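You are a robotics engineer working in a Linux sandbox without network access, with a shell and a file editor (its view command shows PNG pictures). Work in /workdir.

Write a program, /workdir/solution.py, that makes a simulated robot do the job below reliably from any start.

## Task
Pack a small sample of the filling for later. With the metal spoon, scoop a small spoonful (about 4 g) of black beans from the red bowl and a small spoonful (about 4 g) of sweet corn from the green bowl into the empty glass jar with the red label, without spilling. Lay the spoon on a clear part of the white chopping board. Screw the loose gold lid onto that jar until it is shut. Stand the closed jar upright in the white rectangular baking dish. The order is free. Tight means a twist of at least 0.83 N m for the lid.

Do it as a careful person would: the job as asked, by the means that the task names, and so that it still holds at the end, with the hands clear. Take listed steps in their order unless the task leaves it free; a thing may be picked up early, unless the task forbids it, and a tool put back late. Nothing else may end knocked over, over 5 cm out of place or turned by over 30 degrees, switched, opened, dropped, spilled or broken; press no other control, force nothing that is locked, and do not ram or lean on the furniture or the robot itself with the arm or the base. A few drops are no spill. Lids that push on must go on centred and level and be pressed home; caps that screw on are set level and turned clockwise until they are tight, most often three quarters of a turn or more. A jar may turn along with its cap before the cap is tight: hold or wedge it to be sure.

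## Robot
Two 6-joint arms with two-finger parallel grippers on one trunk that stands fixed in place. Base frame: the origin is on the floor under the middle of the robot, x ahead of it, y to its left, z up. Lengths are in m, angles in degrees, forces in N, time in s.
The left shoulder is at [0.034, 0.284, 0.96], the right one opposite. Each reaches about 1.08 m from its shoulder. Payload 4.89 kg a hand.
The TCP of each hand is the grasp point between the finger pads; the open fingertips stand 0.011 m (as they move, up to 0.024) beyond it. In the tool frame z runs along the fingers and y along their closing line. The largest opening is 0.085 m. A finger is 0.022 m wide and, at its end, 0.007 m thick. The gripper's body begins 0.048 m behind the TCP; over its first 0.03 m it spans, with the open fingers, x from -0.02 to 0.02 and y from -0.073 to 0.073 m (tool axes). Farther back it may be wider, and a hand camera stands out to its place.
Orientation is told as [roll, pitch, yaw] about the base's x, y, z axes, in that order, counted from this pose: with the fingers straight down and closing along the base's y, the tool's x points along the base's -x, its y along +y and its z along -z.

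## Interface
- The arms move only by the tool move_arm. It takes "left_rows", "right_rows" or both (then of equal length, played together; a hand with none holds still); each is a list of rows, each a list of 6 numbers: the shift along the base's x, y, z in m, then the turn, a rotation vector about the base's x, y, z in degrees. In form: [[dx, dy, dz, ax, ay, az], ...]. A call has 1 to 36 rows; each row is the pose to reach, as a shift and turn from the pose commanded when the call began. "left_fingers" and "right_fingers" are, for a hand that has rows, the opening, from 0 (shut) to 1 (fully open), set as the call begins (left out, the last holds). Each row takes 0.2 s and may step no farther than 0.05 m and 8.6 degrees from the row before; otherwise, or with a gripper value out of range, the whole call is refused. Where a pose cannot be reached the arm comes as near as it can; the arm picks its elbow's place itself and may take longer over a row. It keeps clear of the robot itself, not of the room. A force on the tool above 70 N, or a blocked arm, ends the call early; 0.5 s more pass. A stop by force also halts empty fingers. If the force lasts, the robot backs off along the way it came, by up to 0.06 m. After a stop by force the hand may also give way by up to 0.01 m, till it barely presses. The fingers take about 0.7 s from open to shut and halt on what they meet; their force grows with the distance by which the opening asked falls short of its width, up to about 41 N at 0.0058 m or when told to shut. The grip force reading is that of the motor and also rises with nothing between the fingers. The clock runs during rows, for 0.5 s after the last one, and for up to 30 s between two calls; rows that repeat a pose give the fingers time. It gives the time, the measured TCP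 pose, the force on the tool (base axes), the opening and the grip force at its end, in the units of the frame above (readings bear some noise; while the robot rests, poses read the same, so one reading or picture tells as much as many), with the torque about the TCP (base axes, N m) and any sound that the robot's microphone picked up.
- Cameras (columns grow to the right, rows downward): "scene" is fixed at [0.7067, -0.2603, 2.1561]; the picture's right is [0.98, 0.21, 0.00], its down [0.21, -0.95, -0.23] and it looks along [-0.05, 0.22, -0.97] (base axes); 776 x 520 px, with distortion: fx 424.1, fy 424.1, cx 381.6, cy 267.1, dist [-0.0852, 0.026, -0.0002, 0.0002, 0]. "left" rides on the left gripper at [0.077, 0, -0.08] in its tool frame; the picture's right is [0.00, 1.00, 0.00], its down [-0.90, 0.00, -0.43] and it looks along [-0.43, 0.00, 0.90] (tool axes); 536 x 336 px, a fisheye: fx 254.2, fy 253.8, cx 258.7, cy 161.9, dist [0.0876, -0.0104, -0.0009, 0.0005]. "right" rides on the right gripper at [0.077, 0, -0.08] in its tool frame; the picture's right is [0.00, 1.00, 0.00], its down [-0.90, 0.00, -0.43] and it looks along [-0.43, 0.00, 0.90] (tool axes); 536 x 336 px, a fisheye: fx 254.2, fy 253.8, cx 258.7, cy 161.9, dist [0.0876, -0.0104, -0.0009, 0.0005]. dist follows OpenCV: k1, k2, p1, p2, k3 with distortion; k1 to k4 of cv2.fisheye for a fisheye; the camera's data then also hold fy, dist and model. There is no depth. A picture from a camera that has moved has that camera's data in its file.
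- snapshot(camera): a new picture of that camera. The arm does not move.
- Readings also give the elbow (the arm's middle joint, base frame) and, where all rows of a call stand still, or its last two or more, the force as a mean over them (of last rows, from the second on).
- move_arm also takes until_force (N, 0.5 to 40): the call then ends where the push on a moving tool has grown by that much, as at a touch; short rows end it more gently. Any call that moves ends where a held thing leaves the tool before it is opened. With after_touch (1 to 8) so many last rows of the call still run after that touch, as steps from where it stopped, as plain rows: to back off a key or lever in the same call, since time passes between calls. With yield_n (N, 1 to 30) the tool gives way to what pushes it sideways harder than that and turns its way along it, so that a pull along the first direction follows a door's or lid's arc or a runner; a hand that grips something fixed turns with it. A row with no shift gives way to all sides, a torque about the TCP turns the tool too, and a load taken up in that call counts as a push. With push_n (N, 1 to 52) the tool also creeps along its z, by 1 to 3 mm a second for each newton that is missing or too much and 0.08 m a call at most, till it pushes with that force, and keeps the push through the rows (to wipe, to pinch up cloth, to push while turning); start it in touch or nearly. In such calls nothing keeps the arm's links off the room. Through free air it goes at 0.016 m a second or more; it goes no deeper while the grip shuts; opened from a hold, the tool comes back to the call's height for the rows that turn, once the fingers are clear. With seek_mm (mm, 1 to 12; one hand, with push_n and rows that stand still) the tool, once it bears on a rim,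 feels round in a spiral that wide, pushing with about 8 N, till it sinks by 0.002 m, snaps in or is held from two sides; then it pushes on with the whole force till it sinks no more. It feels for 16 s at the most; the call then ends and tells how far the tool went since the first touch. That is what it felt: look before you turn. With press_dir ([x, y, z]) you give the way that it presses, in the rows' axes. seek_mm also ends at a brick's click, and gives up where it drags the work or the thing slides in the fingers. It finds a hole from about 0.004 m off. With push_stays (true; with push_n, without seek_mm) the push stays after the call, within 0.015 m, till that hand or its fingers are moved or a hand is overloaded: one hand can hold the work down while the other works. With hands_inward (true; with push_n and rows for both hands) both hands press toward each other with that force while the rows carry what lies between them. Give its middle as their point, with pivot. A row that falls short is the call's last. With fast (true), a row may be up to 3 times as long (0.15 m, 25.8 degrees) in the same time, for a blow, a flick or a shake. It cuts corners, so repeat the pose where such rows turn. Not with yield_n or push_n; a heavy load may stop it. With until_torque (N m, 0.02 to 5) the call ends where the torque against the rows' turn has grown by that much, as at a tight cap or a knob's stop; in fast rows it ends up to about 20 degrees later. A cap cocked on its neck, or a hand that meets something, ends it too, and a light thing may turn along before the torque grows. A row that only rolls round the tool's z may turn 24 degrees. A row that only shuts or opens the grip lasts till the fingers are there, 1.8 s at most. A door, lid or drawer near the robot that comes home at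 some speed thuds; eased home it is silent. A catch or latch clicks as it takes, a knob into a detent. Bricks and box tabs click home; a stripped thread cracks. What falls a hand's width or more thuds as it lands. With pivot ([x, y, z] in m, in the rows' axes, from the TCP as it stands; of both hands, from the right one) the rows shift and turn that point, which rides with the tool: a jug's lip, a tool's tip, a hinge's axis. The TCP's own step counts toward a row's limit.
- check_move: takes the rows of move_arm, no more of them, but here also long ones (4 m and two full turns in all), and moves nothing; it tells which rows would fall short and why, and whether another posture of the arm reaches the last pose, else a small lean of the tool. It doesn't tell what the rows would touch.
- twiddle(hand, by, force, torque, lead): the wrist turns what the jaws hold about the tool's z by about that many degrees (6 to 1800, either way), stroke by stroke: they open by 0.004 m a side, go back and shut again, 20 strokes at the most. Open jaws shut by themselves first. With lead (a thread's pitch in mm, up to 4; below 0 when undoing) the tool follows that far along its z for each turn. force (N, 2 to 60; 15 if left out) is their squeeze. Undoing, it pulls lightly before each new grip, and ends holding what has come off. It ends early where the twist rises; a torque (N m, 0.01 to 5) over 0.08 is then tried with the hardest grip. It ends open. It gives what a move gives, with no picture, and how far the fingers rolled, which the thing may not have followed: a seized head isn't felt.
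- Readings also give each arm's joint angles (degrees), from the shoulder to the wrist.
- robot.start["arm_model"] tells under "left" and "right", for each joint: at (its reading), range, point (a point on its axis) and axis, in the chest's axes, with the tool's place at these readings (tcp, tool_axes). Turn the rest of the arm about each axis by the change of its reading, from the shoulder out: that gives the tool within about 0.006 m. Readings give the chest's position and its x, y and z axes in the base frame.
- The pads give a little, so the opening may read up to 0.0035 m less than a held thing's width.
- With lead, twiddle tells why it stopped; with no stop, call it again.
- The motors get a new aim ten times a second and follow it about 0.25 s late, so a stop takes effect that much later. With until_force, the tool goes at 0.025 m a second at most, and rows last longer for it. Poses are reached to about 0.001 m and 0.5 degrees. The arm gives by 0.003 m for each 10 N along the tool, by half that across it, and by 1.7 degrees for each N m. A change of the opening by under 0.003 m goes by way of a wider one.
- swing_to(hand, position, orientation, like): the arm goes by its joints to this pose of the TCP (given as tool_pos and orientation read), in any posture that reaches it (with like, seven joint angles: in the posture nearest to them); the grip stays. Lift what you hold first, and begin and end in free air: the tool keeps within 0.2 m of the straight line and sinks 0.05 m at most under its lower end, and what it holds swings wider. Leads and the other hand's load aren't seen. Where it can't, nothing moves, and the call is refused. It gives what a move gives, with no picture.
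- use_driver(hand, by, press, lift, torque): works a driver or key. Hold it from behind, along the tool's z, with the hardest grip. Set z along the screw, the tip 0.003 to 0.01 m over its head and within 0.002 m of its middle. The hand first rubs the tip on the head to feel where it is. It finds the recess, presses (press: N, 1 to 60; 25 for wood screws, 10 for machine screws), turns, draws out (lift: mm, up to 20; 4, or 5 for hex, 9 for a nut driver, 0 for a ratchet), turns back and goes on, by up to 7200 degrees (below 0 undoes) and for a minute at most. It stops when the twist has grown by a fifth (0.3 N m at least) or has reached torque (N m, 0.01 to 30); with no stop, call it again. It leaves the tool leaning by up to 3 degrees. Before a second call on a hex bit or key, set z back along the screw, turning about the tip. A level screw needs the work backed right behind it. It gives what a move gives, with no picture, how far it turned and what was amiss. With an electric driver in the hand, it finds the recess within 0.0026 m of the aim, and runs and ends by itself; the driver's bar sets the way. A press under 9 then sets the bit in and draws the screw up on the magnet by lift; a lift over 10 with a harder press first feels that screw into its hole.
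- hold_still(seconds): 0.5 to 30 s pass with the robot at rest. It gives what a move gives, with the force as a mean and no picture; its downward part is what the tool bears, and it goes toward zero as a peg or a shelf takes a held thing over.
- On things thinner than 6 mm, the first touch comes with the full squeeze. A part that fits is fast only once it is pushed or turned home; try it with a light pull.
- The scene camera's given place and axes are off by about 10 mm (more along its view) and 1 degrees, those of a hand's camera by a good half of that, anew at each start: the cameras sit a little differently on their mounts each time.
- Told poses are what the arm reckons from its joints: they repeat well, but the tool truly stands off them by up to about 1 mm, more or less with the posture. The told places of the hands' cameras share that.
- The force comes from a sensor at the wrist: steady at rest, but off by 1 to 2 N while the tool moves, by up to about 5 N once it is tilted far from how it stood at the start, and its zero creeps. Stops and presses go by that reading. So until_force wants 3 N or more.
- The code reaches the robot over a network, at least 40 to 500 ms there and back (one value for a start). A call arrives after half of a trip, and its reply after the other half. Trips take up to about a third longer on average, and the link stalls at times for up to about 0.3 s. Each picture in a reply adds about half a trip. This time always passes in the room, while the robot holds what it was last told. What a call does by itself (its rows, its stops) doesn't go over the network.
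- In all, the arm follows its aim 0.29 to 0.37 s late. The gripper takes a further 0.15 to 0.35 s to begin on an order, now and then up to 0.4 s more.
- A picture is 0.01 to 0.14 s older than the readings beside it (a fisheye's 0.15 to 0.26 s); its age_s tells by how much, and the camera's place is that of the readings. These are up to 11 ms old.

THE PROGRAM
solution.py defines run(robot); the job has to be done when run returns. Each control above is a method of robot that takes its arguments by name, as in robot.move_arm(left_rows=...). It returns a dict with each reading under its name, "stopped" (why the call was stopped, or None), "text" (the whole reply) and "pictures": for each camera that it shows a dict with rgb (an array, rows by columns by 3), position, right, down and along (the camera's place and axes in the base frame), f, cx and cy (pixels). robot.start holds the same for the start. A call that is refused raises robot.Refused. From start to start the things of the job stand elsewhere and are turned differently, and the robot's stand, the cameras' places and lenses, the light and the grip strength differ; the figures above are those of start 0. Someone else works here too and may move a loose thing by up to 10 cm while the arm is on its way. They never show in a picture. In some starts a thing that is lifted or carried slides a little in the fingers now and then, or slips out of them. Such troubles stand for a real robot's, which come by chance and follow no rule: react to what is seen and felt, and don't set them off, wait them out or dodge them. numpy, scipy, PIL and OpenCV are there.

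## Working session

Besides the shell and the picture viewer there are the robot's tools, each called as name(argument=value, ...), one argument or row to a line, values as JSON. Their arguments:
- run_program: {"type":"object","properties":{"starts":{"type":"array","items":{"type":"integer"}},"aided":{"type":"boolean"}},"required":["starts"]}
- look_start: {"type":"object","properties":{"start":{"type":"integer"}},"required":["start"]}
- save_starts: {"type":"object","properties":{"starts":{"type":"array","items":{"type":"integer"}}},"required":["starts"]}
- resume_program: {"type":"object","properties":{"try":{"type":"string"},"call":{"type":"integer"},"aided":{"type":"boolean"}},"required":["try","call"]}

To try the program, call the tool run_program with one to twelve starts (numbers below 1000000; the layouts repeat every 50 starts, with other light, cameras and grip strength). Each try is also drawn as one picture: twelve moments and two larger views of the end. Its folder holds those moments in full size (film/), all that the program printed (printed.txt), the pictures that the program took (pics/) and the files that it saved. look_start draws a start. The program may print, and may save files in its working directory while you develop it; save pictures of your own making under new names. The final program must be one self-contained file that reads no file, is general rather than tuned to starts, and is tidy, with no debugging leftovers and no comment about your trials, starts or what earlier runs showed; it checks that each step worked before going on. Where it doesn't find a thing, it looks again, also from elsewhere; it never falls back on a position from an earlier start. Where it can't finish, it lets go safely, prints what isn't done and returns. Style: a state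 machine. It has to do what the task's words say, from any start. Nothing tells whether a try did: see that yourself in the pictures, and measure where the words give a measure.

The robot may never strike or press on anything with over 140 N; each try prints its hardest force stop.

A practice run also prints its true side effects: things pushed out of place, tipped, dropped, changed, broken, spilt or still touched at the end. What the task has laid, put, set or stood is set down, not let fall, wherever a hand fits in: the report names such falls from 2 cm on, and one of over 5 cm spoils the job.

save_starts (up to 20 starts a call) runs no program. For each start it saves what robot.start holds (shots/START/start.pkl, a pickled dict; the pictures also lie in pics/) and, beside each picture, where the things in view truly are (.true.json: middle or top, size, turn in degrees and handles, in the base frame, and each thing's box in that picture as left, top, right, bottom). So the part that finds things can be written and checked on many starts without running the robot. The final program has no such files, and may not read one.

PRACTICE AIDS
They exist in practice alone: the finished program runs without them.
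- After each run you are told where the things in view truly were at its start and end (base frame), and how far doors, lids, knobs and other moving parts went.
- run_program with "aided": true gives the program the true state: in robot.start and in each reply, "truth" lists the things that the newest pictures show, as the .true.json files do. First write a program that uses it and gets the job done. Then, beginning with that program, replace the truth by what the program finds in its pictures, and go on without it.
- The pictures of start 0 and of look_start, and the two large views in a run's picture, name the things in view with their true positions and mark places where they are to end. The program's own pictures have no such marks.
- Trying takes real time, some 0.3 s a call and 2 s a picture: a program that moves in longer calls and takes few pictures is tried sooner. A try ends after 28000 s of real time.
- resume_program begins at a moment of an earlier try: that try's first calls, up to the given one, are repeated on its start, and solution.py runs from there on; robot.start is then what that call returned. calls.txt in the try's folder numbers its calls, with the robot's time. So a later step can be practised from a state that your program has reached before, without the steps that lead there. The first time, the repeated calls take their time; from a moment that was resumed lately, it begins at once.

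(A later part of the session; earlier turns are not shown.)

```bash
cd /workdir && cat dev/parts/30_arm.py dev/parts/35_ways.py
```

```text
# ---------------------------------------------------------------- arms

UPPER_ARM, FOREARM, WRIST_OFFSET, WRIST_LINK, HAND_LENGTH = 0.425, 0.392, 0.134, 0.1, 0.2421
JOINT_RANGES = np.array([(-75, 165), (-48, 107), (17, 160), (-61, 268), (14, 143), (-173, 173)])
WIDEST_GAP = 0.085
CAMERA = np.array([0.077, 0.0, -0.08])
PAD_MIDDLE = 0.011
RESTS = [(0.33, 0.06, 0.33), (0.36, 0.24, 0.33), (0.5, 0.24, 0.38)]    # ahead of the shoulder, outward, over the counter
FLATWISE = 0.0055       # a grip narrower than this has the spoon's handle by its faces, not by its edges
JAR_LEG = 0.045         # how far the jar is carried between two readings of the grip

# Paces: how far the tool may go and turn in one row.
BRISK, STEADY, SCOOPING, GENTLE, CREEP = (0.045, 8.0), (0.022, 7.0), (0.012, 5.0), (0.008, 4.0), (0.003, 2.0)


def fingertip(gap):
    """How far the fingertips stand beyond the TCP."""
    return float(np.interp(gap, [0.03, 0.05, 0.064, 0.075, WIDEST_GAP], [0.024, 0.022, 0.0195, 0.016, 0.011]))


def gripper_balls(gap):
    """Balls (x, y, z, radius in the tool's axes) that cover the gripper and its camera."""
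    tip, side = fingertip(gap), gap / 2
    finger = [(0, side + 0.006, tip - 0.01, 0.011), (0, side + 0.007, tip - 0.028, 0.012),
              (0, 0.009 + 0.57 * gap, tip - 0.054, 0.019), (0, 0.043 + 0.15 * gap, -0.07, 0.021)]
    middle = [(0, 0, -0.076, 0.03), (0, 0, -0.112, 0.04), (0, 0, -0.15, 0.04), (0, 0, -0.195, 0.042),
              (0.082, 0, -0.098, 0.022), (0.055, 0, -0.115, 0.016), (-0.04, 0, -0.1, 0.028)]
    return np.array(finger + [(x, -y, z, radius) for x, y, z, radius in finger] + middle)


def balls_at(poses, balls):
    centres = placed(poses, balls[:, :3])
    return np.concatenate([centres, np.broadcast_to(balls[:, 3:], centres.shape[:-1] + (1,))], -1)


def gaps_between(balls, others):
    """For each set of balls, its least distance from the other balls."""
    offsets = balls[..., :, None, :3] - others[:, :3]
    return (np.linalg.norm(offsets, axis=-1) - balls[..., :, None, 3] - others[:, 3]).min(axis=(-1, -2))


class Link:
    """The line to the robot: makes the calls and keeps the newest readings."""

    def __init__(self, robot):
        self.robot, self.readings, self.moved = robot, robot.start, False

    def call(self, control, **arguments):
        try:
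            reply = getattr(self.robot, control)(**arguments)
        except self.robot.Refused as refusal:
            raise Trouble(f"{control} was refused: {refusal}") from refusal
        self.readings = {**self.readings, **reply}
        self.moved = control != "snapshot" and (self.moved or control != "check_move")
        return reply

    def settle(self):
        """Pictures are older than the readings beside them: let the arm come to rest first."""
        if self.moved:
            time.sleep(0.6)


class Arm:
    """One arm: its readings, its kinematics and its moves."""

    def __init__(self, link, name, room):
        self.link, self.name, self.room = link, name, room
        self.side = 1 if name == "left" else -1
        start = link.robot.start
        self.base = np.array(start["chest position"]) + start["arm_model"][name]["point"][0]
        self.partner = None
        self.mount_error = np.zeros(6)
        self.held, self.hold = None, None
        self.grounded = False           # what it holds stands firm and may be let go
        self.aimed = self.pose          # where it was last sent
        self.shunned = []               # such aims at the times when something went wrong

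    def reading(self, what):
        return np.array(self.link.readings[f"{self.name}_{what}"], float)

    @property
    def pose(self):
        turned = Rotation.from_euler("xyz", self.reading("orientation"), degrees=True)
        return frame(self.reading("tool_pos"), turned.as_matrix() @ FINGERS_DOWN)

    @property
    def gap(self):
        return float(self.reading("finger_gap"))

    @property
    def sagging(self):
        return self.held is self.room.jar and self.gap < Jar.girth

    @property
    def spoon_roll(self):
        """How far the held spoon has rolled about its handle, from lying square between the pads."""
        return float(np.degrees(np.arctan2(self.hold[1, 2], -self.hold[1, 1])))

    @property
    def askew(self):
        """The spoon has turned over between the pads, or is on its way to."""
        return self.gap < FLATWISE or abs(self.spoon_roll) > 15

    @property
    def cramped(self):
        return self.clearance([self.pose], beside=self.partner.balls()[0])[0] < 0.025

    def take(self, thing):
        """Note that the thing now rides in this hand."""
        pose = thing.pose
        if thing.carrier:
            thing.carrier.part_with_held()
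        if len(thing.yaws) == 1:
            pose = frame(spot(pose), attitude(bearing(self.pose[:3, 1]) - 90))
        self.held, self.hold = thing, np.linalg.inv(self.pose) @ pose
        thing.carrier, thing.handled = self, True

    def part_with_held(self):
        thing = self.held
        thing.rest, thing.carrier = thing.pose, None
        self.held, self.hold, self.grounded = None, None, False

    def carrying(self, thing_poses):
        """The tool's poses that bring the held thing to these."""
        return np.asarray(thing_poses) @ np.linalg.inv(self.hold)

    # -- planning

    def posture(self, poses):
        """Joint angles for these poses of the tool, and balls that cover the arm's links."""
        along, camera_side = poses[:, :3, 2], poses[:, :3, 0]
        wrist = spot(poses) - HAND_LENGTH * along
        offset = wrist - self.base
        span = np.maximum(np.hypot(offset[:, 0], offset[:, 1]), WRIST_OFFSET)
        pan = np.arctan2(offset[:, 1], offset[:, 0]) + self.side * np.arcsin(WRIST_OFFSET / span)
        ahead = np.column_stack([np.cos(pan), np.sin(pan), 0 * pan])
        inward = self.side * np.cross(ahead, UP)
        link = self.side * np.cross(inward, along)
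        link /= np.linalg.norm(link, axis=1, keepdims=True) + 1e-9
        knuckle = wrist - WRIST_LINK * link
        forearm_end = knuckle - WRIST_OFFSET * inward
        out, high = ((forearm_end - self.base) * ahead).sum(1), forearm_end[:, 2] - self.base[2]
        bend = np.arccos(np.clip((out ** 2 + high ** 2 - UPPER_ARM ** 2 - FOREARM ** 2)
                                 / (2 * UPPER_ARM * FOREARM), -1, 1))
        lean = np.arctan2(out, high) - np.arctan2(FOREARM * np.sin(bend), UPPER_ARM + FOREARM * np.cos(bend))
        nod = lean + bend + np.arctan2(link[:, 2], (link * ahead).sum(1))
        swivel = np.arccos(np.clip((along * inward).sum(1), -1, 1))
        roll = np.arctan2(self.side * (np.cross(link, camera_side) * along).sum(1), -(link * camera_side).sum(1))
        joints = np.degrees(np.column_stack([-self.side * pan, lean, bend, nod, swivel, roll]))
        joints[:, 3] = (joints[:, 3] + 76.5) % 360 - 76.5
        elbow = self.base + UPPER_ARM * (np.sin(lean)[:, None] * ahead + np.cos(lean)[:, None] * UP)
        tubes = [(wrist + 0.015 * link, knuckle - 0.015 * link, 4, 0.045),
                 (knuckle, forearm_end - 0.015 * inward, 4, 0.048), (forearm_end, elbow, 8, 0.05),
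                 (elbow, elbow + 0.15 * inward, 3, 0.095),
                 (elbow + 0.138 * inward, (elbow + self.base) / 2 + 0.138 * inward, 4, 0.08)]
        balls = [np.column_stack([a + share * (b - a), np.full(len(a), radius)])
                 for a, b, count, radius in tubes for share in np.linspace(0, 1, count)]
        return joints, np.stack(balls, 1)

    def reached(self, joints):
        """The tool's poses at these joint angles."""
        pan, lean, bend, nod, swivel, roll = np.radians(joints).T[..., None]
        ahead = np.hstack([np.cos(pan), -self.side * np.sin(pan), 0 * pan])
        inward = self.side * np.cross(ahead, UP)
        upper, fore, link = (np.sin(angle) * ahead + np.cos(angle) * UP
                             for angle in (lean, lean + bend, np.pi / 2 + lean + bend - nod))
        along = np.cos(swivel) * inward + np.sin(swivel) * self.side * np.cross(link, inward)
        camera_side = np.sin(roll) * self.side * np.cross(along, link) - np.cos(roll) * link
        places = self.base + UPPER_ARM * upper + FOREARM * fore + WRIST_OFFSET * inward + WRIST_LINK * link + HAND_LENGTH * along
        axes = np.stack([camera_side, np.cross(along, camera_side), along], -1)
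        return np.array([frame(*pose) for pose in zip(places, axes)])

    def balls(self, poses=None, gap=None, laden=True):
        """Balls that cover the arm, the gripper and what it holds, at each of these poses."""
        poses = self.pose[None] if poses is None else np.asarray(poses)
        parts = [self.posture(poses)[1], balls_at(poses, gripper_balls(self.gap if gap is None else gap))]
        if laden and self.held:
            parts.append(balls_at(poses @ self.hold, self.held.balls))
        return np.concatenate(parts, 1)

    def fixed_beside(self):
        """The other arm's balls, if it holds something and so does not make way."""
        return self.partner.balls()[0] if self.partner.held else None

    def clearance(self, poses, gap=None, laden=True, ignore=(), beside=None):
        """For each pose: the clearance from the room and from the balls beside it, if any."""
        balls = self.balls(poses, gap, laden)
        clearance = self.room.clearance(balls, ignore)
        return clearance if beside is None else np.minimum(clearance, gaps_between(balls, beside) - 0.01)

    def leeway(self, poses, **checks):
        """The clearance, shrunk near the end of a joint's range, and negative beyond that."""
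        joints = self.posture(np.asarray(poses))[0]
        slack = np.minimum(joints - JOINT_RANGES[:, 0], JOINT_RANGES[:, 1] - joints).min(1)
        return np.minimum(self.clearance(poses, **checks), 0.01 + np.minimum(0.002 * slack, 0.015 * slack))

    def continuous(self, poses):
        return np.abs(np.diff(self.posture(np.asarray(poses))[0], axis=0)).max(initial=0) < 90

    def winding(self, pose):
        """To which side the wrist is rolled; it cannot change sides with the camera on top."""
        return np.sign(self.posture(pose[None])[0][0, 5])

    def effort(self, pose):
        """The farthest that a joint has to turn on the way to this pose."""
        return float(np.ptp(self.posture(np.array([self.pose, pose]))[0], axis=0).max())

    def mishaps(self, way):
        """How often something has gone wrong at a pose of this way."""
        offsets = [np.linalg.inv(pose) @ np.asarray(way) for pose in self.shunned]
        return sum(((np.linalg.norm(spot(offset), axis=1) < 0.02) & (np.einsum("nii->n", offset) > 3.93)).any()
                   for offset in offsets)

    def ranked(self, ways, penalties=None, need=0.004, **checks):
        """Indices of the usable ways (lists of poses), those with most leeway for least effort first."""
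        scores = {}
        for k, way in enumerate(ways):
            room = self.leeway(way, **checks).min()
            if room >= need and self.continuous(way):
                costs = 3e-5 * self.effort(way[0]) + 0.015 * self.mishaps(way) + (penalties[k] if penalties else 0.0)
                scores[k] = min(room, 0.03) - costs
        return sorted(scores, key=scores.get, reverse=True)

    def usable(self, ways, penalties=None, **checks):
        return [ways[k] for k in self.ranked(ways, penalties, **checks)]

    def best(self, ways, penalties=None, **checks):
        for way in self.usable(ways, penalties, **checks):
            return way
        raise OutOfReach(f"the {self.name} hand finds no pose with room enough")

    def route(self, goal, beside=None):
        """The shortest roomy way to the goal, over or round what stands between; None if there is none."""
        start = self.pose
        turn = goal[:3, :3] @ start[:3, :3].T
        twist = np.degrees(np.arctan2(turn[1, 0] - turn[0, 1], turn[0, 0] + turn[1, 1]))
        shares = np.linspace(0, 1, 25)
        arch = np.minimum(1, 4 * np.minimum(shares, 1 - shares))[:, None]
        bulges = [(0, 0, 0), (-0.12, 0, 0), (-0.06, 0.2 * self.side, 0), (0.1, 0, 0.05)]
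        low, high = sorted((start[2, 3], goal[2, 3]))
        levels = [high, *(low + lift for lift in (0.0, 0.03, 0.06, 0.1, 0.15, 0.22))]

        def climbed(pose, level, slant):
            return shifted(pose, max(0.0, level - pose[2, 3]) * (UP + slant * heading(bearing(self.base - spot(pose)))))

        upright = self.held and self.held.level_only
        windings = [(twist, 0), (twist - np.copysign(360, twist), 0)] + [(twist, 360), (twist, -360)] * (not upright)
        ways = []
        for level, slant in itertools.product(levels, (0.0, 0.7)):
            first, last = climbed(start, level, slant), climbed(goal, level, slant)
            middles = [] if upright else [self.reached(np.linspace(*self.posture(np.array([first, last]))[0], len(shares)))]
            for yaw, roll in windings:
                middle = between([first, frame(spot(last), attitude(-yaw) @ last[:3, :3])], [0, 1], shares)
                yawed, rolled = (Rotation.from_rotvec(np.outer(shares, UP * angle), True).as_matrix() for angle in (yaw, roll))
                middle[:, :3, :3] = yawed @ middle[:, :3, :3] @ rolled
                middles.append(middle)
            for middle, bulge in itertools.product(middles, bulges):
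                ways.append(np.array([start, *map(shifted, middle, arch * bulge), goal]))
        at_start, at_goal = self.leeway([start, goal], beside=beside) - 0.003
        at_ends, squeeze = max(min(at_start, at_goal), -0.02), max(-0.02 - at_start, 0.0)
        best_way, best_room = None, min(0.004, at_ends)
        for way in sorted(ways, key=lambda way: paced(way, 0.03, 8.0)[-1]):
            if self.leeway(way[2::4], beside=beside).min() + squeeze < best_room:
                continue
            fine = subdivided(way)
            rooms = self.leeway(fine, beside=beside) + squeeze * ramp(np.arange(len(fine)), 12, 2)
            room = rooms.min() if self.continuous(fine) else -1.0
            if room >= min(0.015, at_ends):
                return way
            if room > best_room:
                best_way, best_room = way, room
        return best_way

    # -- moving

    def rows(self, poses):
        """The arguments of a call that goes through these poses."""
        turns = Rotation.from_matrix(poses[:, :3, :3] @ self.pose[:3, :3].T).as_rotvec(degrees=True)
        return {f"{self.name}_rows": np.hstack([spot(poses) - spot(self.pose), turns]).tolist()}

    def would_reach(self, poses):
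        """Ask the robot whether it can go through these poses."""
        return f"{self.name} hand would fall short" not in self.link.call("check_move", **self.rows(poses))

    def send(self, poses, gap=None, **options):
        """One call through these poses; tells why it was stopped, if it was."""
        sagged = self.sagging
        if gap is not None:
            options[f"{self.name}_fingers"] = float(gap / WIDEST_GAP)
        stopped = self.link.call("move_arm", **self.rows(poses), **options)["stopped"]
        if self.held and self.gap < self.held.thinnest:
            thing = self.held
            self.part_with_held()
            raise Lost(thing, f"has left the {self.name} hand")
        if self.sagging and not sagged:
            raise Trouble(f"the jar has slid down in the {self.name} hand")
        return stopped

    def follow(self, way, pace=BRISK, **options):
        """Go through the poses, easing in and out; tells whether a touch or a twist ended the move."""
        way, self.aimed = np.concatenate([[self.pose], way]), way[-1]
        marks = paced(way, *pace)
        calls = max(marks[-1] / 31, strides(way)[0].sum() / JAR_LEG if self.held is self.room.jar else 0.0)
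        legs = np.linspace(0, marks[-1], int(np.ceil(calls)) + 1)
        for begin, end in zip(legs, legs[1:]):
            rows = np.arange(int(np.ceil(end - begin)) + 2)
            speeds = np.minimum(1, np.minimum(rows + 1, len(rows) - rows) / 3)
            speeds = speeds if speeds.sum() >= end - begin else np.ones(len(rows))
            poses = between(way, marks, begin + (end - begin) * np.cumsum(speeds) / speeds.sum())
            stopped = self.send(poses, **options)
            if stopped and "asked" in stopped:
                return True
            if stopped:
                raise Trouble(f"the {self.name} arm was stopped: {stopped}")
            if np.linalg.norm(spot(self.pose) - spot(poses[-1])) > 0.009:
                self.shunned.append(poses[-1])
                raise OutOfReach(f"the {self.name} arm fell short of its goal")
        return False

    def go(self, goal, pace=BRISK, **options):
        """Travel to the goal by a clear route; the other arm makes way if it has to and can."""
        beside, way = self.partner.balls()[0], None
        if self.partner.held or self.clearance([goal], beside=beside)[0] >= min(0.01, self.clearance([goal])[0]):
            way = self.route(goal, beside)
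        if way is None and not self.partner.held and (wanted := self.route(goal)) is not None:
            self.partner.rest(self.balls(wanted[::4]).reshape(-1, 4))
            way = self.route(goal, self.partner.balls()[0])
        if way is None:
            raise OutOfReach(f"the {self.name} hand finds no clear route")
        self.follow(way, pace, **options)

    def go_to_any(self, goals, pace=BRISK):
        """Travel to the first of these goals that has a clear route; tells which one that is."""
        for k, goal in enumerate(itertools.islice(goals, 24)):
            with contextlib.suppress(OutOfReach):
                self.go(goal, pace)
                return k
        raise OutOfReach(f"the {self.name} hand finds no place that it can get to")

    def rest(self, beside=None):
        """Withdraw to the arm's own side, clear of these balls, keeping what it holds level."""
        tilts = [self.pose[:3, :3]] + [FINGERS_DOWN] * (not self.held)
        for (x, y, height), tilt in itertools.product(RESTS, tilts):
            place = at_height(self.base + (x, y * self.side, 0.0), self.room.counter + height)
            ways = [[frame(place, attitude(yaw) @ tilt)] for yaw in range(-180, 180, 15)]
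            for k in self.ranked(ways, need=0.012, beside=beside)[:2]:
                if (way := self.route(ways[k][0], self.partner.balls()[0])) is not None:
                    return self.follow(way, STEADY if self.held else BRISK)
        raise OutOfReach(f"the {self.name} hand finds no place to wait at")

    def grip(self, gap):
        """Set the fingers and wait for them."""
        self.send(self.pose[None], gap)

    def let_go(self, gap, distance):
        """Open the fingers and draw the hand back that far."""
        if self.held:
            self.part_with_held()
        self.grip(min(gap, WIDEST_GAP))
        self.follow([drawn_back(self.pose, distance)], STEADY)

    def stand_clear(self):
        """Let go and draw back, if the hand is close to something."""
        if self.held or self.cramped:
            self.let_go(self.gap + 0.03, 0.075)

    def look(self):
        self.link.settle()
        picture = self.link.call("snapshot", camera=self.name)["pictures"][self.name]
        robot_balls = np.concatenate([arm.balls(laden=False)[0] for arm in (self, self.partner)])
        return View(picture, self.name, self.mount_error, robot_balls)

    def viewpoints(self, target, distance, elevation, offside=18.0, yaws=range(0, 360, 15)):
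        """Tool poses whose camera sees the target from that far and high, offside of the fingers."""
        poses = []
        for yaw in yaws:
            axes = aim(yaw, elevation - offside)
            poses.append(frame(target - distance * attitude(yaw, elevation)[:, 0] - axes @ CAMERA, axes))
        return poses


# ---------------------------------------------------------------- ways of the spoon

SPOONFUL = 4.0
SCATTER = 106           # square mm that a gram of either filling covers in a single layer
SPOON_PICK, LID_PICK = 0.026, 0.0225    # the TCP's height over the thing's foot in a grasp from above
SPOON_GRIP = frame((-0.078, 0.0, 0.003), aim(0, 18)) @ frame((0.0, 0.0, -PAD_MIDDLE))


def spoon_grasp(x=0.0, tilt=0.0, turn=0.0):
    """The tool's pose, in the axes of the lying spoon, that pinches its handle at x, tilted about the handle."""
    handle = np.interp(x, Spoon.edge[:, 0], Spoon.edge[:, 2])
    lift = SPOON_PICK - handle + 0.015 * abs(np.sin(np.radians(tilt)))
    return frame((x, 0.0, handle), attitude(0, 0, tilt)) @ frame(lift * UP, aim(turn, 90))


def jar_grip(yaw, dip, roll=180):
    """The tool's pose, in the jar's axes, that grips its body from the side."""
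    return drawn_back(frame((0.082 + 0.0003 * dip) * UP, aim(yaw, dip, roll)), 0.00022 * dip)


def spoon_at(tip, yaw, pitch, roll=0.0):
    return frame(tip, attitude(yaw, pitch, roll)) @ frame(-Spoon.tip)


def least_pitch(behind, above):
    """The flattest pitch at which the spoon clears a rim that far behind and above its tip."""
    for pitch in np.arange(0.0, 89.0, 0.5):
        along, _, up = attitude(0, pitch) @ np.insert(Spoon.underside, 1, 0, axis=1)[::-1].T
        if np.interp(-behind, along, up) >= above + 0.003 / np.cos(np.radians(pitch)):
            return pitch
    return 89.0


def course(vessel, keys):
    """Fill in a course of the tip (rows: ahead of the axis, height, pitch, roll) so that it clears the rim."""
    keys = np.array([(*key, 0.0)[:4] for key in keys])
    marks = np.r_[0, np.cumsum(np.ceil(np.abs(np.diff(keys, axis=0) / (0.005, 0.005, 5, 10)).max(1)))]
    rows = np.column_stack([np.interp(np.arange(marks[-1] + 1), marks, values) for values in keys.T])
    rows[:, 2] = [max(pitch, least_pitch(ahead + vessel.mouth, vessel.height - z)) for ahead, z, pitch, _ in rows]
    return rows


def spoon_way(vessel, yaw, rows):
    return np.array([spoon_at(vessel.place + ahead * heading(yaw) + z * UP, yaw, pitch, roll)
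                     for ahead, z, pitch, roll in rows])


def showing(bowl):
    """Where the spoon is held up to the cameras."""
    return 0.0, bowl.height + 0.06, 10


def scooping(bowl):
    """Dip the tip into the filling, push it to the far wall and lift it along the wall."""
    level, wall, bottom = bowl.level, bowl.mouth - 0.0085, bowl.level - bowl.depth
    return course(bowl, [showing(bowl), (-0.01, level + 0.03, 45), (-0.016, level + 0.012, 52), (-0.003, bottom, 52),
                         (0.012, bottom, 38), (wall - 0.02, bottom, 25), (wall - 0.005, bottom + 0.003, 20),
                         (wall - 0.002, level + 0.004, 15), (wall, level + 0.014, 10), (wall, bowl.height + 0.002, 5),
                         (wall - 0.01, bowl.height + 0.025, 5), showing(bowl)])


def emptying(bowl, winding):
    """Roll the spoon over, low in the bowl, so that its load falls back."""
    low = (0.02, bowl.level + 0.024, 35)
    return course(bowl, [showing(bowl), low, (*low, -80 * winding), (0.01, bowl.height + 0.02, 25, -30 * winding),
                         showing(bowl)])


def pouring(jar):
    """From just short of the jar, put the tip into its mouth and tip the spoon."""
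    keys = [(-0.025, 0.04, 10), (0.012, 0.027, 15), (0.012, 0.006, 25), (0.012, -0.005, 38), (0.008, -0.013, 50),
            (0.008, -0.018, 62), (0.008, -0.018, 68)]
    return course(jar, [(ahead, jar.height + z, pitch) for ahead, z, pitch in keys])


def clear_places(board, view):
    """Poses in which the spoon lies on bare board, each with its distance from all else."""
    chart = Chart((-0.16, -0.136), (0.16, 0.136), 0.002)
    rgb, seen = view.sample(placed(board.pose, chart.points(board.height)))
    bare = seen & (rgb[..., 2] > 0.6 * np.median(rgb[seen][:, 2]))
    free = chart.step * ndimage.distance_transform_edt(np.pad(bare, 1))[1:-1, 1:-1]
    outline = np.concatenate(mirrored(Spoon.edge, (1, -1, 1)))
    for x, y, yaw in itertools.product(np.arange(-0.12, 0.121, 0.015), np.arange(-0.1, 0.101, 0.0125), range(0, 360, 15)):
        pose = frame((x, y, board.height), attitude(yaw))
        margin = ndimage.map_coordinates(free, chart.cell(placed(pose, outline)).T, order=0).min()
        if margin > 0.008:
            yield board.pose @ pose, margin


def laying(hold, rest, pitch):
    """The tool's way to lay the spoon: its bowl is set down first, then the handle turns down between the pads."""
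    rocked = [rest @ frame(Spoon.hub, attitude(0, angle)) @ frame(-Spoon.hub) @ np.linalg.inv(hold) @ frame(PAD_MIDDLE * UP)
              for angle in np.linspace(pitch, 7, 4)]
    way = [drawn_back(frame(spot(pads), rocked[0][:3, :3]), PAD_MIDDLE) for pads in rocked]
    return [raised(way[0], 0.05), *way]


def over_jar(place, yaw, height):
    """The tool's pose that holds the lid's lower edge that high over the rim of a jar at this place."""
    return frame(place + (Jar.height + LID_PICK + height) * UP, aim(yaw, 90))


def disk(cells):
    return cv2.getStructuringElement(cv2.MORPH_ELLIPSE, (cells, cells))


def load_mask(spoon_pose, view, filling):
    """A chart of the spoon's bowl, and where on it the filling lies; reflections in its back part are left out."""
    chart = Chart((0.03, -0.026), (0.102, 0.026), 0.0005)
    points = chart.points(0.013)
    rim = np.concatenate([Spoon.edge[10:], (Spoon.edge[10:] * (1, -1, 1))[::-1]])
    inside = cv2.fillPoly(np.zeros(chart.shape, np.uint8), [np.round(chart.cell(rim)[:, ::-1]).astype(np.int32)], 1) > 0
    if filling == "black":
        light = view.sample(placed(spoon_pose, points))[0][..., :2].mean(2) + 6
        covered = light < 0.6 * np.median(light[inside & (points[..., 0] < 0.06)])
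    else:
        covered = view.sample(placed(spoon_pose, points), view.tints[filling])[0] > 0.5
    covered = ndimage.binary_opening(ndimage.binary_closing(covered, disk(7)) & inside, disk(7))
    return chart, ndimage.binary_propagation(covered & (points[..., 0] > 0.07), mask=covered)


def load_on(spoon_pose, view, filling):
    """The area of the spoon's bowl that the filling covers, in square mm."""
    chart, covered = load_mask(spoon_pose, view, filling)
    return float(covered.sum() * (1000 * chart.step) ** 2)


def mass_in(jar, view, filling):
    """The mass of a filling that lies scattered on the jar's floor, as seen through its mouth."""
    chart = Chart.around((0.0, 0.0), 0.04, 0.0005)
    points = chart.points(0.008)
    inside = np.linalg.norm(points[..., :2], axis=2) < 0.034
    red, green, blue = np.moveaxis(np.log(view.sample(placed(jar.pose, points))[0] + 6), 2, 0)
    if filling == "black":
        covered = red < np.minimum(cv2.morphologyEx(red, cv2.MORPH_CLOSE, disk(31)) - 0.42, np.median(red[inside]) - 0.25)
    else:
        yellowness = green - blue - 0.5 * (red - green)
        covered = yellowness > np.percentile(yellowness[inside], 35) + 0.15
    covered = ndimage.binary_opening(ndimage.binary_closing(covered, disk(5)) & inside, disk(7))
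    return float(covered.sum() * (1000 * chart.step) ** 2 / SCATTER)
```

```bash
cd /workdir && sed -n 1,360p dev/parts/40_job.py
```

```text
# ---------------------------------------------------------------- the job

USUAL_COUNTER = 0.9
# Where the left hand looks at the counter from: x, y, height, yaw, dip.  The right hand mirrors it.
TOUR = [(0.58, 0.42, 0.33, 180, 90), (0.62, 0.36, 0.27, 270, 60), (0.78, 0.32, 0.31, 290, 55),
        (0.62, 0.24, 0.27, 80, 72)]
HOVER = 0.07                            # height of the last look before a grasp from above
JAR_BACK = 0.085                        # how far back from its grip a hand is clear of the jar
SPOON_GAP, NARROW_GAP, LID_GAP = 0.036, 0.024, 0.076    # how far the fingers are open before such grasps
# Grasps from above in the thing's axes, the best first.  The cramped ones only serve to shift the spoon.
SPOON_GRASPS = [spoon_grasp(x, 0, turn) for x in (0.0, 0.014) for turn in (0, -6, 6, -12, 12)]
CRAMPED_GRASPS = [spoon_grasp(x, side * tilt, turn) for x, tilt in ((0, 0), (0.02, 0), (-0.025, 0), (0, 14), (0.02, 14),
                                                                   (-0.025, 12), (-0.05, 0), (0, 27), (0.02, 27))
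                  for side in (1, -1) for turn in (0, 180, 15, -15, 165, 195)]
LID_GRASPS = [frame(LID_PICK * UP, aim(180 + turn, 90)) for turn in sorted(range(-180, 180, 15), key=abs)]
# Where the left camera watches the spoon from: a factor on the distance, elevation, offside of the fingers.
POSTS = [(1.0, 56, 18), (1.2, 56, 8), (1.2, 72, 18), (1.5, 60, 8)]
SEATED, CLOSED = 0.005, 0.009           # how far the lid is over the rim once it sits on the neck, and when shut
TIGHT = 1.05                            # N m: the twist to which the lid is turned
PATIENCE = 10                           # how often any one state may be entered
STEPS = ("beans in the jar", "corn in the jar", "spoon on the board", "lid tight", "jar in the dish")


class Job:
    """The state machine.  Each state is a method that does and checks one step and returns the next state."""

    def __init__(self, robot):
        self.link, self.room = Link(robot), Room(USUAL_COUNTER)
        self.left, self.right = self.arms = [Arm(self.link, name, self.room) for name in ("left", "right")]
        self.left.partner, self.right.partner = self.right, self.left
        self.bare = None                # places at which the counter was seen to be bare
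        self.to_scoop = [self.room.beans, self.room.corn]
        self.shifting = False           # the spoon has been taken up only to be laid elsewhere
        self.spoonful = False           # the spoon holds what the jar lacks
        self.lid_turn = None            # how far the lid has been turned since it was set on the neck
        self.done = set()
        self.trouble, self.astray = None, set()

    def run(self, state):
        visits = collections.Counter()
        while state:
            visits[state] += 1
            try:
                state = state() if visits[state] <= PATIENCE else self.give_up()
            except Trouble as trouble:
                print(f"{state.__name__}: {trouble}")
                self.trouble, state = trouble, self.recover

    def next_step(self):
        """The state that goes on from how things stand."""
        spoon, jar = self.room.spoon, self.room.jar
        if self.bare is None:
            return self.survey
        if "lid tight" in self.done:
            return self.carry_jar if jar.carrier else self.grip_jar
        if jar.carrier and not jar.carrier.grounded:
            return self.move_jar
        if "spoon on the board" in self.done:
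            if not jar.carrier:
                return self.hold_jar
            return self.tighten if self.lid_turn is not None else self.set_lid if self.right.held else self.pick_lid
        if not spoon.carrier:
            return self.pick_spoon
        if self.shifting or spoon.carrier is self.left:
            return self.shift_spoon if self.shifting else self.pass_spoon
        if self.spoonful:
            return self.pour
        return self.pass_back if self.right.askew else self.scoop if self.to_scoop else self.lay_spoon

    # -- looking

    def tour(self, shift=(0.0, 0.0, 0.0), turn=0.0):
        """Pictures of the whole counter, from the hands that are free."""
        views = []
        for (x, y, height, yaw, dip), arm in itertools.product(TOUR, self.arms):
            place = np.array([x, arm.side * y, self.room.counter + height]) + shift
            with contextlib.suppress(OutOfReach):
                if not arm.held:
                    arm.go(frame(place, aim(arm.side * (yaw + turn), dip)))
                    views.append(arm.look())
        return views

    def view_from(self, arm, target, distance, elevation, beside=None):
        """A picture of the target from about that far and high."""
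        beside = arm.fixed_beside() if beside is None else beside
        variants = ((1.0, 0), (1.0, 12), (1.0, -12), (1.3, 0), (1.3, 12), (1.3, -15), (1.6, -20))
        rings = (arm.viewpoints(target, stretch * distance, min(elevation + tilt, 90), 15) for stretch, tilt in variants)
        arm.go_to_any(pose for ring in rings for pose, in arm.usable([[pose] for pose in ring], need=0.012, beside=beside)[:3])
        return arm.look()

    def locate(self, thing, views, chart, ruled_out=()):
        """Find the thing in the views; tells whether it was seen."""
        room = self.room
        may_touch = (thing, room.board, room.dish) if thing.handled else (thing,)

        def allowed(pose):
            return room.footroom(spot(pose), may_touch) > 0 and all(apart(spot(pose), place) > 0.03 for place in ruled_out)

        def standing(pose, reach):
            yaw = bearing(pose[:3, 0]) if len(thing.yaws) > 1 else 0.0
            return settled(thing, frame(at_height(spot(pose), room.ground(thing, spot(pose))), attitude(yaw)), views, reach)

        pose, score = find(thing, views, chart, room.counter, allowed)
        fits = [standing(pose, 0.009 * thing.handled)] if score else []
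        fits += [standing(thing.rest, 0.0)] if thing.rest is not None and not ruled_out else []
        pose, score = max(fits, key=lambda fit: fit[1], default=(None, 0.0))
        if score >= thing.plain:
            thing.rest = pose
        return score >= thing.plain

    def sight(self, thing, views):
        """Find the thing again near its last place; tells how far it has moved."""
        before = thing.place
        if not self.locate(thing, views, Chart.around(before, 0.13, 0.0025)):
            raise Lost(thing, "is not to be seen at its place")
        return apart(before, thing.place)

    def search(self, thing):
        """Look for a thing round its last place, then all over the counter from ever other sides; tells if it is seen."""
        if thing.rest is not None:
            self.room.stand(thing)
            views = []
            for arm, elevation in itertools.product(self.arms, (70, 50)):
                with contextlib.suppress(OutOfReach):
                    if not arm.held:
                        views.append(self.view_from(arm, thing.place + thing.height / 2 * UP, 0.34, elevation))
                        if self.locate(thing, views, Chart.around(thing.place, 0.2, 0.0025)):
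                            return True
            if views:
                thing.ruled_out.append(thing.place)
        for shift, turn in (((0.0, 0.0, 0.0), 0), ((0.05, 0.08, -0.02), 25), ((-0.03, -0.08, 0.0), -25)):
            views = self.tour(shift, turn)
            if views and self.locate(thing, views, WORK_AREA, thing.ruled_out):
                return True
        print(f"the {thing.name} is nowhere to be seen")
        return False

    def refit(self, views):
        """Find how the spoon sits in the hand; by its neck, the left hand holds it square."""
        spoon, arm = self.room.spoon, self.room.spoon.carrier
        rolls = np.array([-100, -90, -80, 80, 90, 100] if arm.gap < FLATWISE else range(-36, 37, 12)) - arm.spoon_roll
        pose, score = in_hand(spoon, views, rolls if arm is self.right or arm.askew else ())
        if score < 0.5:
            raise Trouble("the spoon is not to be seen in the hand")
        arm.hold = np.linalg.inv(arm.pose) @ pose

    def survey(self):
        """Look the counter over, calibrate the cameras on it and find the things."""
        room = self.room
        views = [arm.look() for arm in self.arms] + self.tour()
        errors, room.counter, bare = calibrate(views, room.counter)
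        for arm in self.arms:
            arm.mount_error = errors[arm.name]
        unseen = [thing for thing in room.things if not self.locate(thing, views, WORK_AREA)]
        self.bare = bare
        return self.pick_spoon if all(map(self.search, unseen)) else self.give_up

    # -- taking and setting down

    def pick_way(self, arm, thing, grasps, gap, pose=None):
        """Where the hand hovers over a thing (at this pose) and where it nearly grasps it."""
        grasps = (thing.pose if pose is None else pose) @ np.array(grasps)
        return arm.best([[drawn_back(grasp, HOVER), drawn_back(grasp, 0.008)] for grasp in grasps],
                        list(np.linspace(0.0, 0.02, len(grasps))), gap=gap, laden=False, ignore=(thing,),
                        beside=None if pose is not None else arm.fixed_beside())

    def can_pick(self, *how):
        with contextlib.suppress(OutOfReach):
            return bool(self.pick_way(*how))

    def pick(self, arm, thing, grasps, gap, widths):
        """Take a thing from above, after a last look from just over it."""
        for _ in range(4):
            before, above = thing.pose, self.pick_way(arm, thing, grasps, gap)[0]
            arm.go(above, gap=gap)
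            self.sight(thing, [arm.look()])
            lengths, turns = strides([before, thing.pose])
            if lengths[0] < 0.008 and turns[0] < 8:
                break
        else:
            raise Trouble(f"the {thing.name} does not stay in place")
        grasp = thing.pose @ np.linalg.inv(before) @ drawn_back(above, -HOVER)
        arm.follow([drawn_back(grasp, 0.03)], STEADY)
        if arm.follow([grasp], GENTLE, until_force=7) and arm.pose[2, 3] > grasp[2, 3] + 0.004:
            raise Lost(thing, "or something else is under a finger")
        arm.grip(0.0)
        if not widths[0] < arm.gap < widths[1]:
            raise Lost(thing, "is not squarely between the fingers")
        arm.take(thing)
        arm.follow([drawn_back(grasp, 0.03)], GENTLE)

    def set_down(self, arm, rests):
        """Lower what the hand holds until it stands in one of these poses (the first is the best), and let go."""
        ways = [[raised(pose, 0.02)] for pose in arm.carrying(rests)]
        ways = arm.usable(ways, list(np.linspace(0.0, 0.01, len(ways))), beside=arm.fixed_beside())
        arm.go_to_any([way[0] for way in ways], STEADY)
        self.lower(arm, 0.02)

    def lower(self, arm, drop):
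        """Lower what the hand holds by about that much, until it stands, and let go."""
        thing = arm.held
        if not arm.follow([raised(arm.pose, -drop - 0.008)], CREEP, until_force=4):
            raise Trouble(f"the {thing.name} meets no ground")
        arm.let_go(arm.gap + 0.02, JAR_BACK if thing is self.room.jar else HOVER)
        self.room.stand(thing)

    def free_places(self, thing, room_needed):
        """Places of bare counter with that much room round them, those nearest to the thing first."""
        places = np.unique(np.round(self.bare[:, :2] / 0.025), axis=0) * 0.025
        places = [at_height(place, self.room.counter) for place in sorted(places, key=lambda place: apart(place, thing.place))]
        return (place for place in places if place[0] > self.bare[:, 0].min() + room_needed / 2
                and self.room.footroom(place, (thing,)) > room_needed)

    # -- the spoon

    def pick_spoon(self):
        spoon = self.room.spoon
        self.shifting = spoon.level_only = self.spoonful = False
        if not self.can_pick(self.left, spoon, SPOON_GRASPS, SPOON_GAP):
            return self.shift_spoon
        self.pick(self.left, spoon, SPOON_GRASPS, SPOON_GAP, (0.004, 0.013))
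        self.left.hold = np.linalg.inv(frame((-self.left.hold[0, 3], 0.0, SPOON_PICK), aim(0, 90)))
        return self.pass_spoon

    def spoon_rests(self):
        """Poses on free counter from which the left hand can take the spoon, the nearest first."""
        spoon = self.room.spoon
        rests = (frame(place, attitude(spoon.yaw + turn)) for place in itertools.islice(self.free_places(spoon, 0.07), 0, None, 2)
                 for turn in (0, -40, 40, -80, 80))
        return list(itertools.islice(
            (rest for rest in rests if self.room.footroom(placed(rest, Spoon.edge), (spoon,)) > 0.03
             and placed(rest, Spoon.edge)[:, 0].min() > self.bare[:, 0].min()
             and self.can_pick(self.left, spoon, SPOON_GRASPS[:1], 2 * SPOON_GAP, rest)), 60))

    def shift_spoon(self):
        """The spoon lies where the left hand cannot take it well: either hand lays it in the open."""
        spoon, self.shifting = self.room.spoon, True
        if not spoon.carrier:
            arm = self.left if self.can_pick(self.left, spoon, CRAMPED_GRASPS, NARROW_GAP) else self.right
            self.pick(arm, spoon, CRAMPED_GRASPS, NARROW_GAP, (0.003, 0.015))
        self.set_down(spoon.carrier, self.spoon_rests())
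        return self.pick_spoon

    def hand_over(self, giver, grasp, widths):
        """One hand offers the spoon, low over free counter, and the other takes it in this grasp."""
        room, spoon, taker = self.room, self.room.spoon, giver.partner
        offers = [frame((x, y, room.counter + height), attitude(yaw, 15)) for height in (0.1, 0.16, 0.22)
                  for x in (0.55, 0.62, 0.69) for y in (0.0, 0.1, 0.2, 0.3, 0.4, 0.5) for yaw in (70, 95)]
        offers = [offers[k] for k in giver.ranked([[giver.carrying(offer)] for offer in offers], need=0.02)]
        risks = [0.1 * offer[2, 3] + 0.01 * apart(spot(offer), spoon.place)
                 - 0.3 * min(room.footroom(placed(offer, Spoon.edge)), 0.05) for offer in offers]
        ways = taker.usable([[drawn_back(offer @ grasp, 0.05), offer @ grasp] for offer in offers], risks, need=0.015, gap=0.04)
        giver.go_to_any([giver.carrying(grip @ np.linalg.inv(grasp)) for _, grip in ways], STEADY if spoon.level_only else BRISK)
        taker.go(drawn_back(spoon.pose @ grasp, 0.05), gap=0.04)
        self.refit([giver.look(), taker.look()])
        taker.follow([drawn_back(spoon.pose @ grasp, 0.04), spoon.pose @ grasp], (0.012, 4.0))
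        taker.grip(0.0)
        if not widths[0] < taker.gap < widths[1]:
            raise Trouble(f"the {taker.name} hand has missed the spoon's handle")
        taker.take(spoon)
        giver.let_go(WIDEST_GAP, HOVER)

    def pass_spoon(self):
        """The right hand takes the spoon by the end of its handle."""
        self.hand_over(self.left, SPOON_GRIP, (0.007, 0.016))
        return self.next_step()

    def pass_back(self):
        """The spoon sits askew: the left hand takes it by its neck, so that the right hand can grip it anew."""
        self.hand_over(self.right, spoon_grasp(), (0.004, 0.013))
        return self.next_step()

    def approaches(self, vessel, rows, winding):
        """The yaws, each with the tool's way, at which the spoon can run a course; the best first."""
        arm, yaws = self.right, range(-90, 181, 10)
        ways = [arm.carrying(spoon_way(vessel, yaw, rows[::2])) for yaw in yaws]
        return [(yaws[k], ways[k]) for k in arm.ranked(ways, ignore=(vessel,), need=0.008) if arm.winding(ways[k][0]) == winding]

    def stations(self, approaches, target, distance):
        """These approaches, each with a post for the left camera; first those at which it may stay during the course."""
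        sides = ((0, -20, 20, -40, 40), (-60, 60, -80, 80, -100, 100))
        for stays, (stretch, *angles), offsets, (yaw, way) in itertools.product((True, False), POSTS, sides, approaches):
            posts = self.left.viewpoints(placed(way[0] @ self.right.hold, [target])[0], stretch * distance, *angles,
                                         [yaw + 180 + offset for offset in offsets])
            swept = self.right.balls(way[::2] if stays else way[:1]).reshape(-1, 4)
            for post, in self.left.usable([[post] for post in posts], [0.0004 * abs(offset) for offset in offsets],
                                          need=0.002, beside=swept, laden=False)[:1]:
                yield yaw, way[0], post

    def pour_stations(self, winding, choice=1):
        """The stations over the jar, if the wrist has that much choice of ways into it in this winding."""
        approaches = self.approaches(self.room.jar, pouring(self.room.jar), winding)
        return self.stations(approaches if len(approaches) >= choice else [], (0.085, 0.0, 0.0), 0.165)

    def scoop_stations(self, choice=2):
        """The stations over the next bowl from which the spoon can go on to the jar without rolling over."""
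        arm, bowl = self.right, self.to_scoop[0]
        windings = arm.winding(arm.pose) * np.array([1] if self.room.spoon.level_only else [1, -1])
        approaches = [approach for winding in windings if any(self.pour_stations(winding, choice))
                      for approach in self.approaches(bowl, np.r_[scooping(bowl), emptying(bowl, winding)], winding)]
        return self.stations(approaches, (0.07, 0.0, 0.012), 0.14)

    def still_fits(self, vessel, yaw, rows):
        """Whether the arm can run the course with the spoon as it now sits in the hand."""
        arm = self.right
        way = arm.carrying(spoon_way(vessel, yaw, rows[::2]))
        if arm.leeway(way, ignore=(vessel,)).min() > 0 and arm.continuous(way):
            if self.left_in_the_way(way) or arm.would_reach(way[:36]):
                return True
            arm.shunned += list(way[::3])
        return False

    def left_in_the_way(self, way):
        return gaps_between(self.left.balls()[0], self.right.balls(way).reshape(-1, 4)) < 0.003

    def take_station(self, stations):
        """Bring the spoon to the start of a course and the left camera to its post; gives the yaw, or None."""
        for yaw, start, post in itertools.islice(stations, 12):
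            with contextlib.suppress(OutOfReach):
                if self.left.route(post, self.right.balls([start])[0]) is None:
                    self.left.rest()
                self.right.go(start, STEADY if self.room.spoon.level_only else BRISK)
                self.left.go(post)
                return yaw
        return None

    def run_course(self, vessel, yaw, rows, *paces):
        """Take the spoon along a course, and at a second pace back again; the left hand makes way if it has to."""
        post, way = self.left.pose, self.right.carrying(spoon_way(vessel, yaw, rows))
        in_the_way = self.left_in_the_way(way[::2])
        if in_the_way:
            self.left.rest(self.right.balls(way[::3]).reshape(-1, 4))
        for pace, sense in zip(paces, (1, -1)):
            self.right.follow(way[::sense], pace)
        if in_the_way:
            self.left.go(post)

    def inspect(self, vessel):
        """Look at the spoon and at the vessel below it; gives the load and how far the vessel has moved."""
        views = [self.left.look(), self.right.look()]
        self.refit(views)
        return self.to_scoop[0].weigh(self.room.spoon.pose, views[0]), self.sight(vessel, views)

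    def scoop(self):
        """Scoop until the spoon holds what the jar lacks; a load that is too large goes back."""
        bowl, spoon, arm = self.to_scoop[0], self.room.spoon, self.right
        yaw = self.take_station(self.scoop_stations())
        if yaw is None:
            return self.move_jar
        _, moved = self.inspect(bowl)
        for attempt in range(10):
            if moved > 0.015 or arm.askew or not self.still_fits(bowl, yaw, scooping(bowl)):
                return self.next_step()
            spoon.level_only = True
            self.run_course(bowl, yaw, scooping(bowl), SCOOPING)
            load, moved = self.inspect(bowl)
            excess = bowl.given + load - SPOONFUL
            if load > 0.2 and abs(excess - 0.1) < 0.8 + 0.08 * attempt and not arm.askew:
                self.spoonful = True
                return self.pour
```

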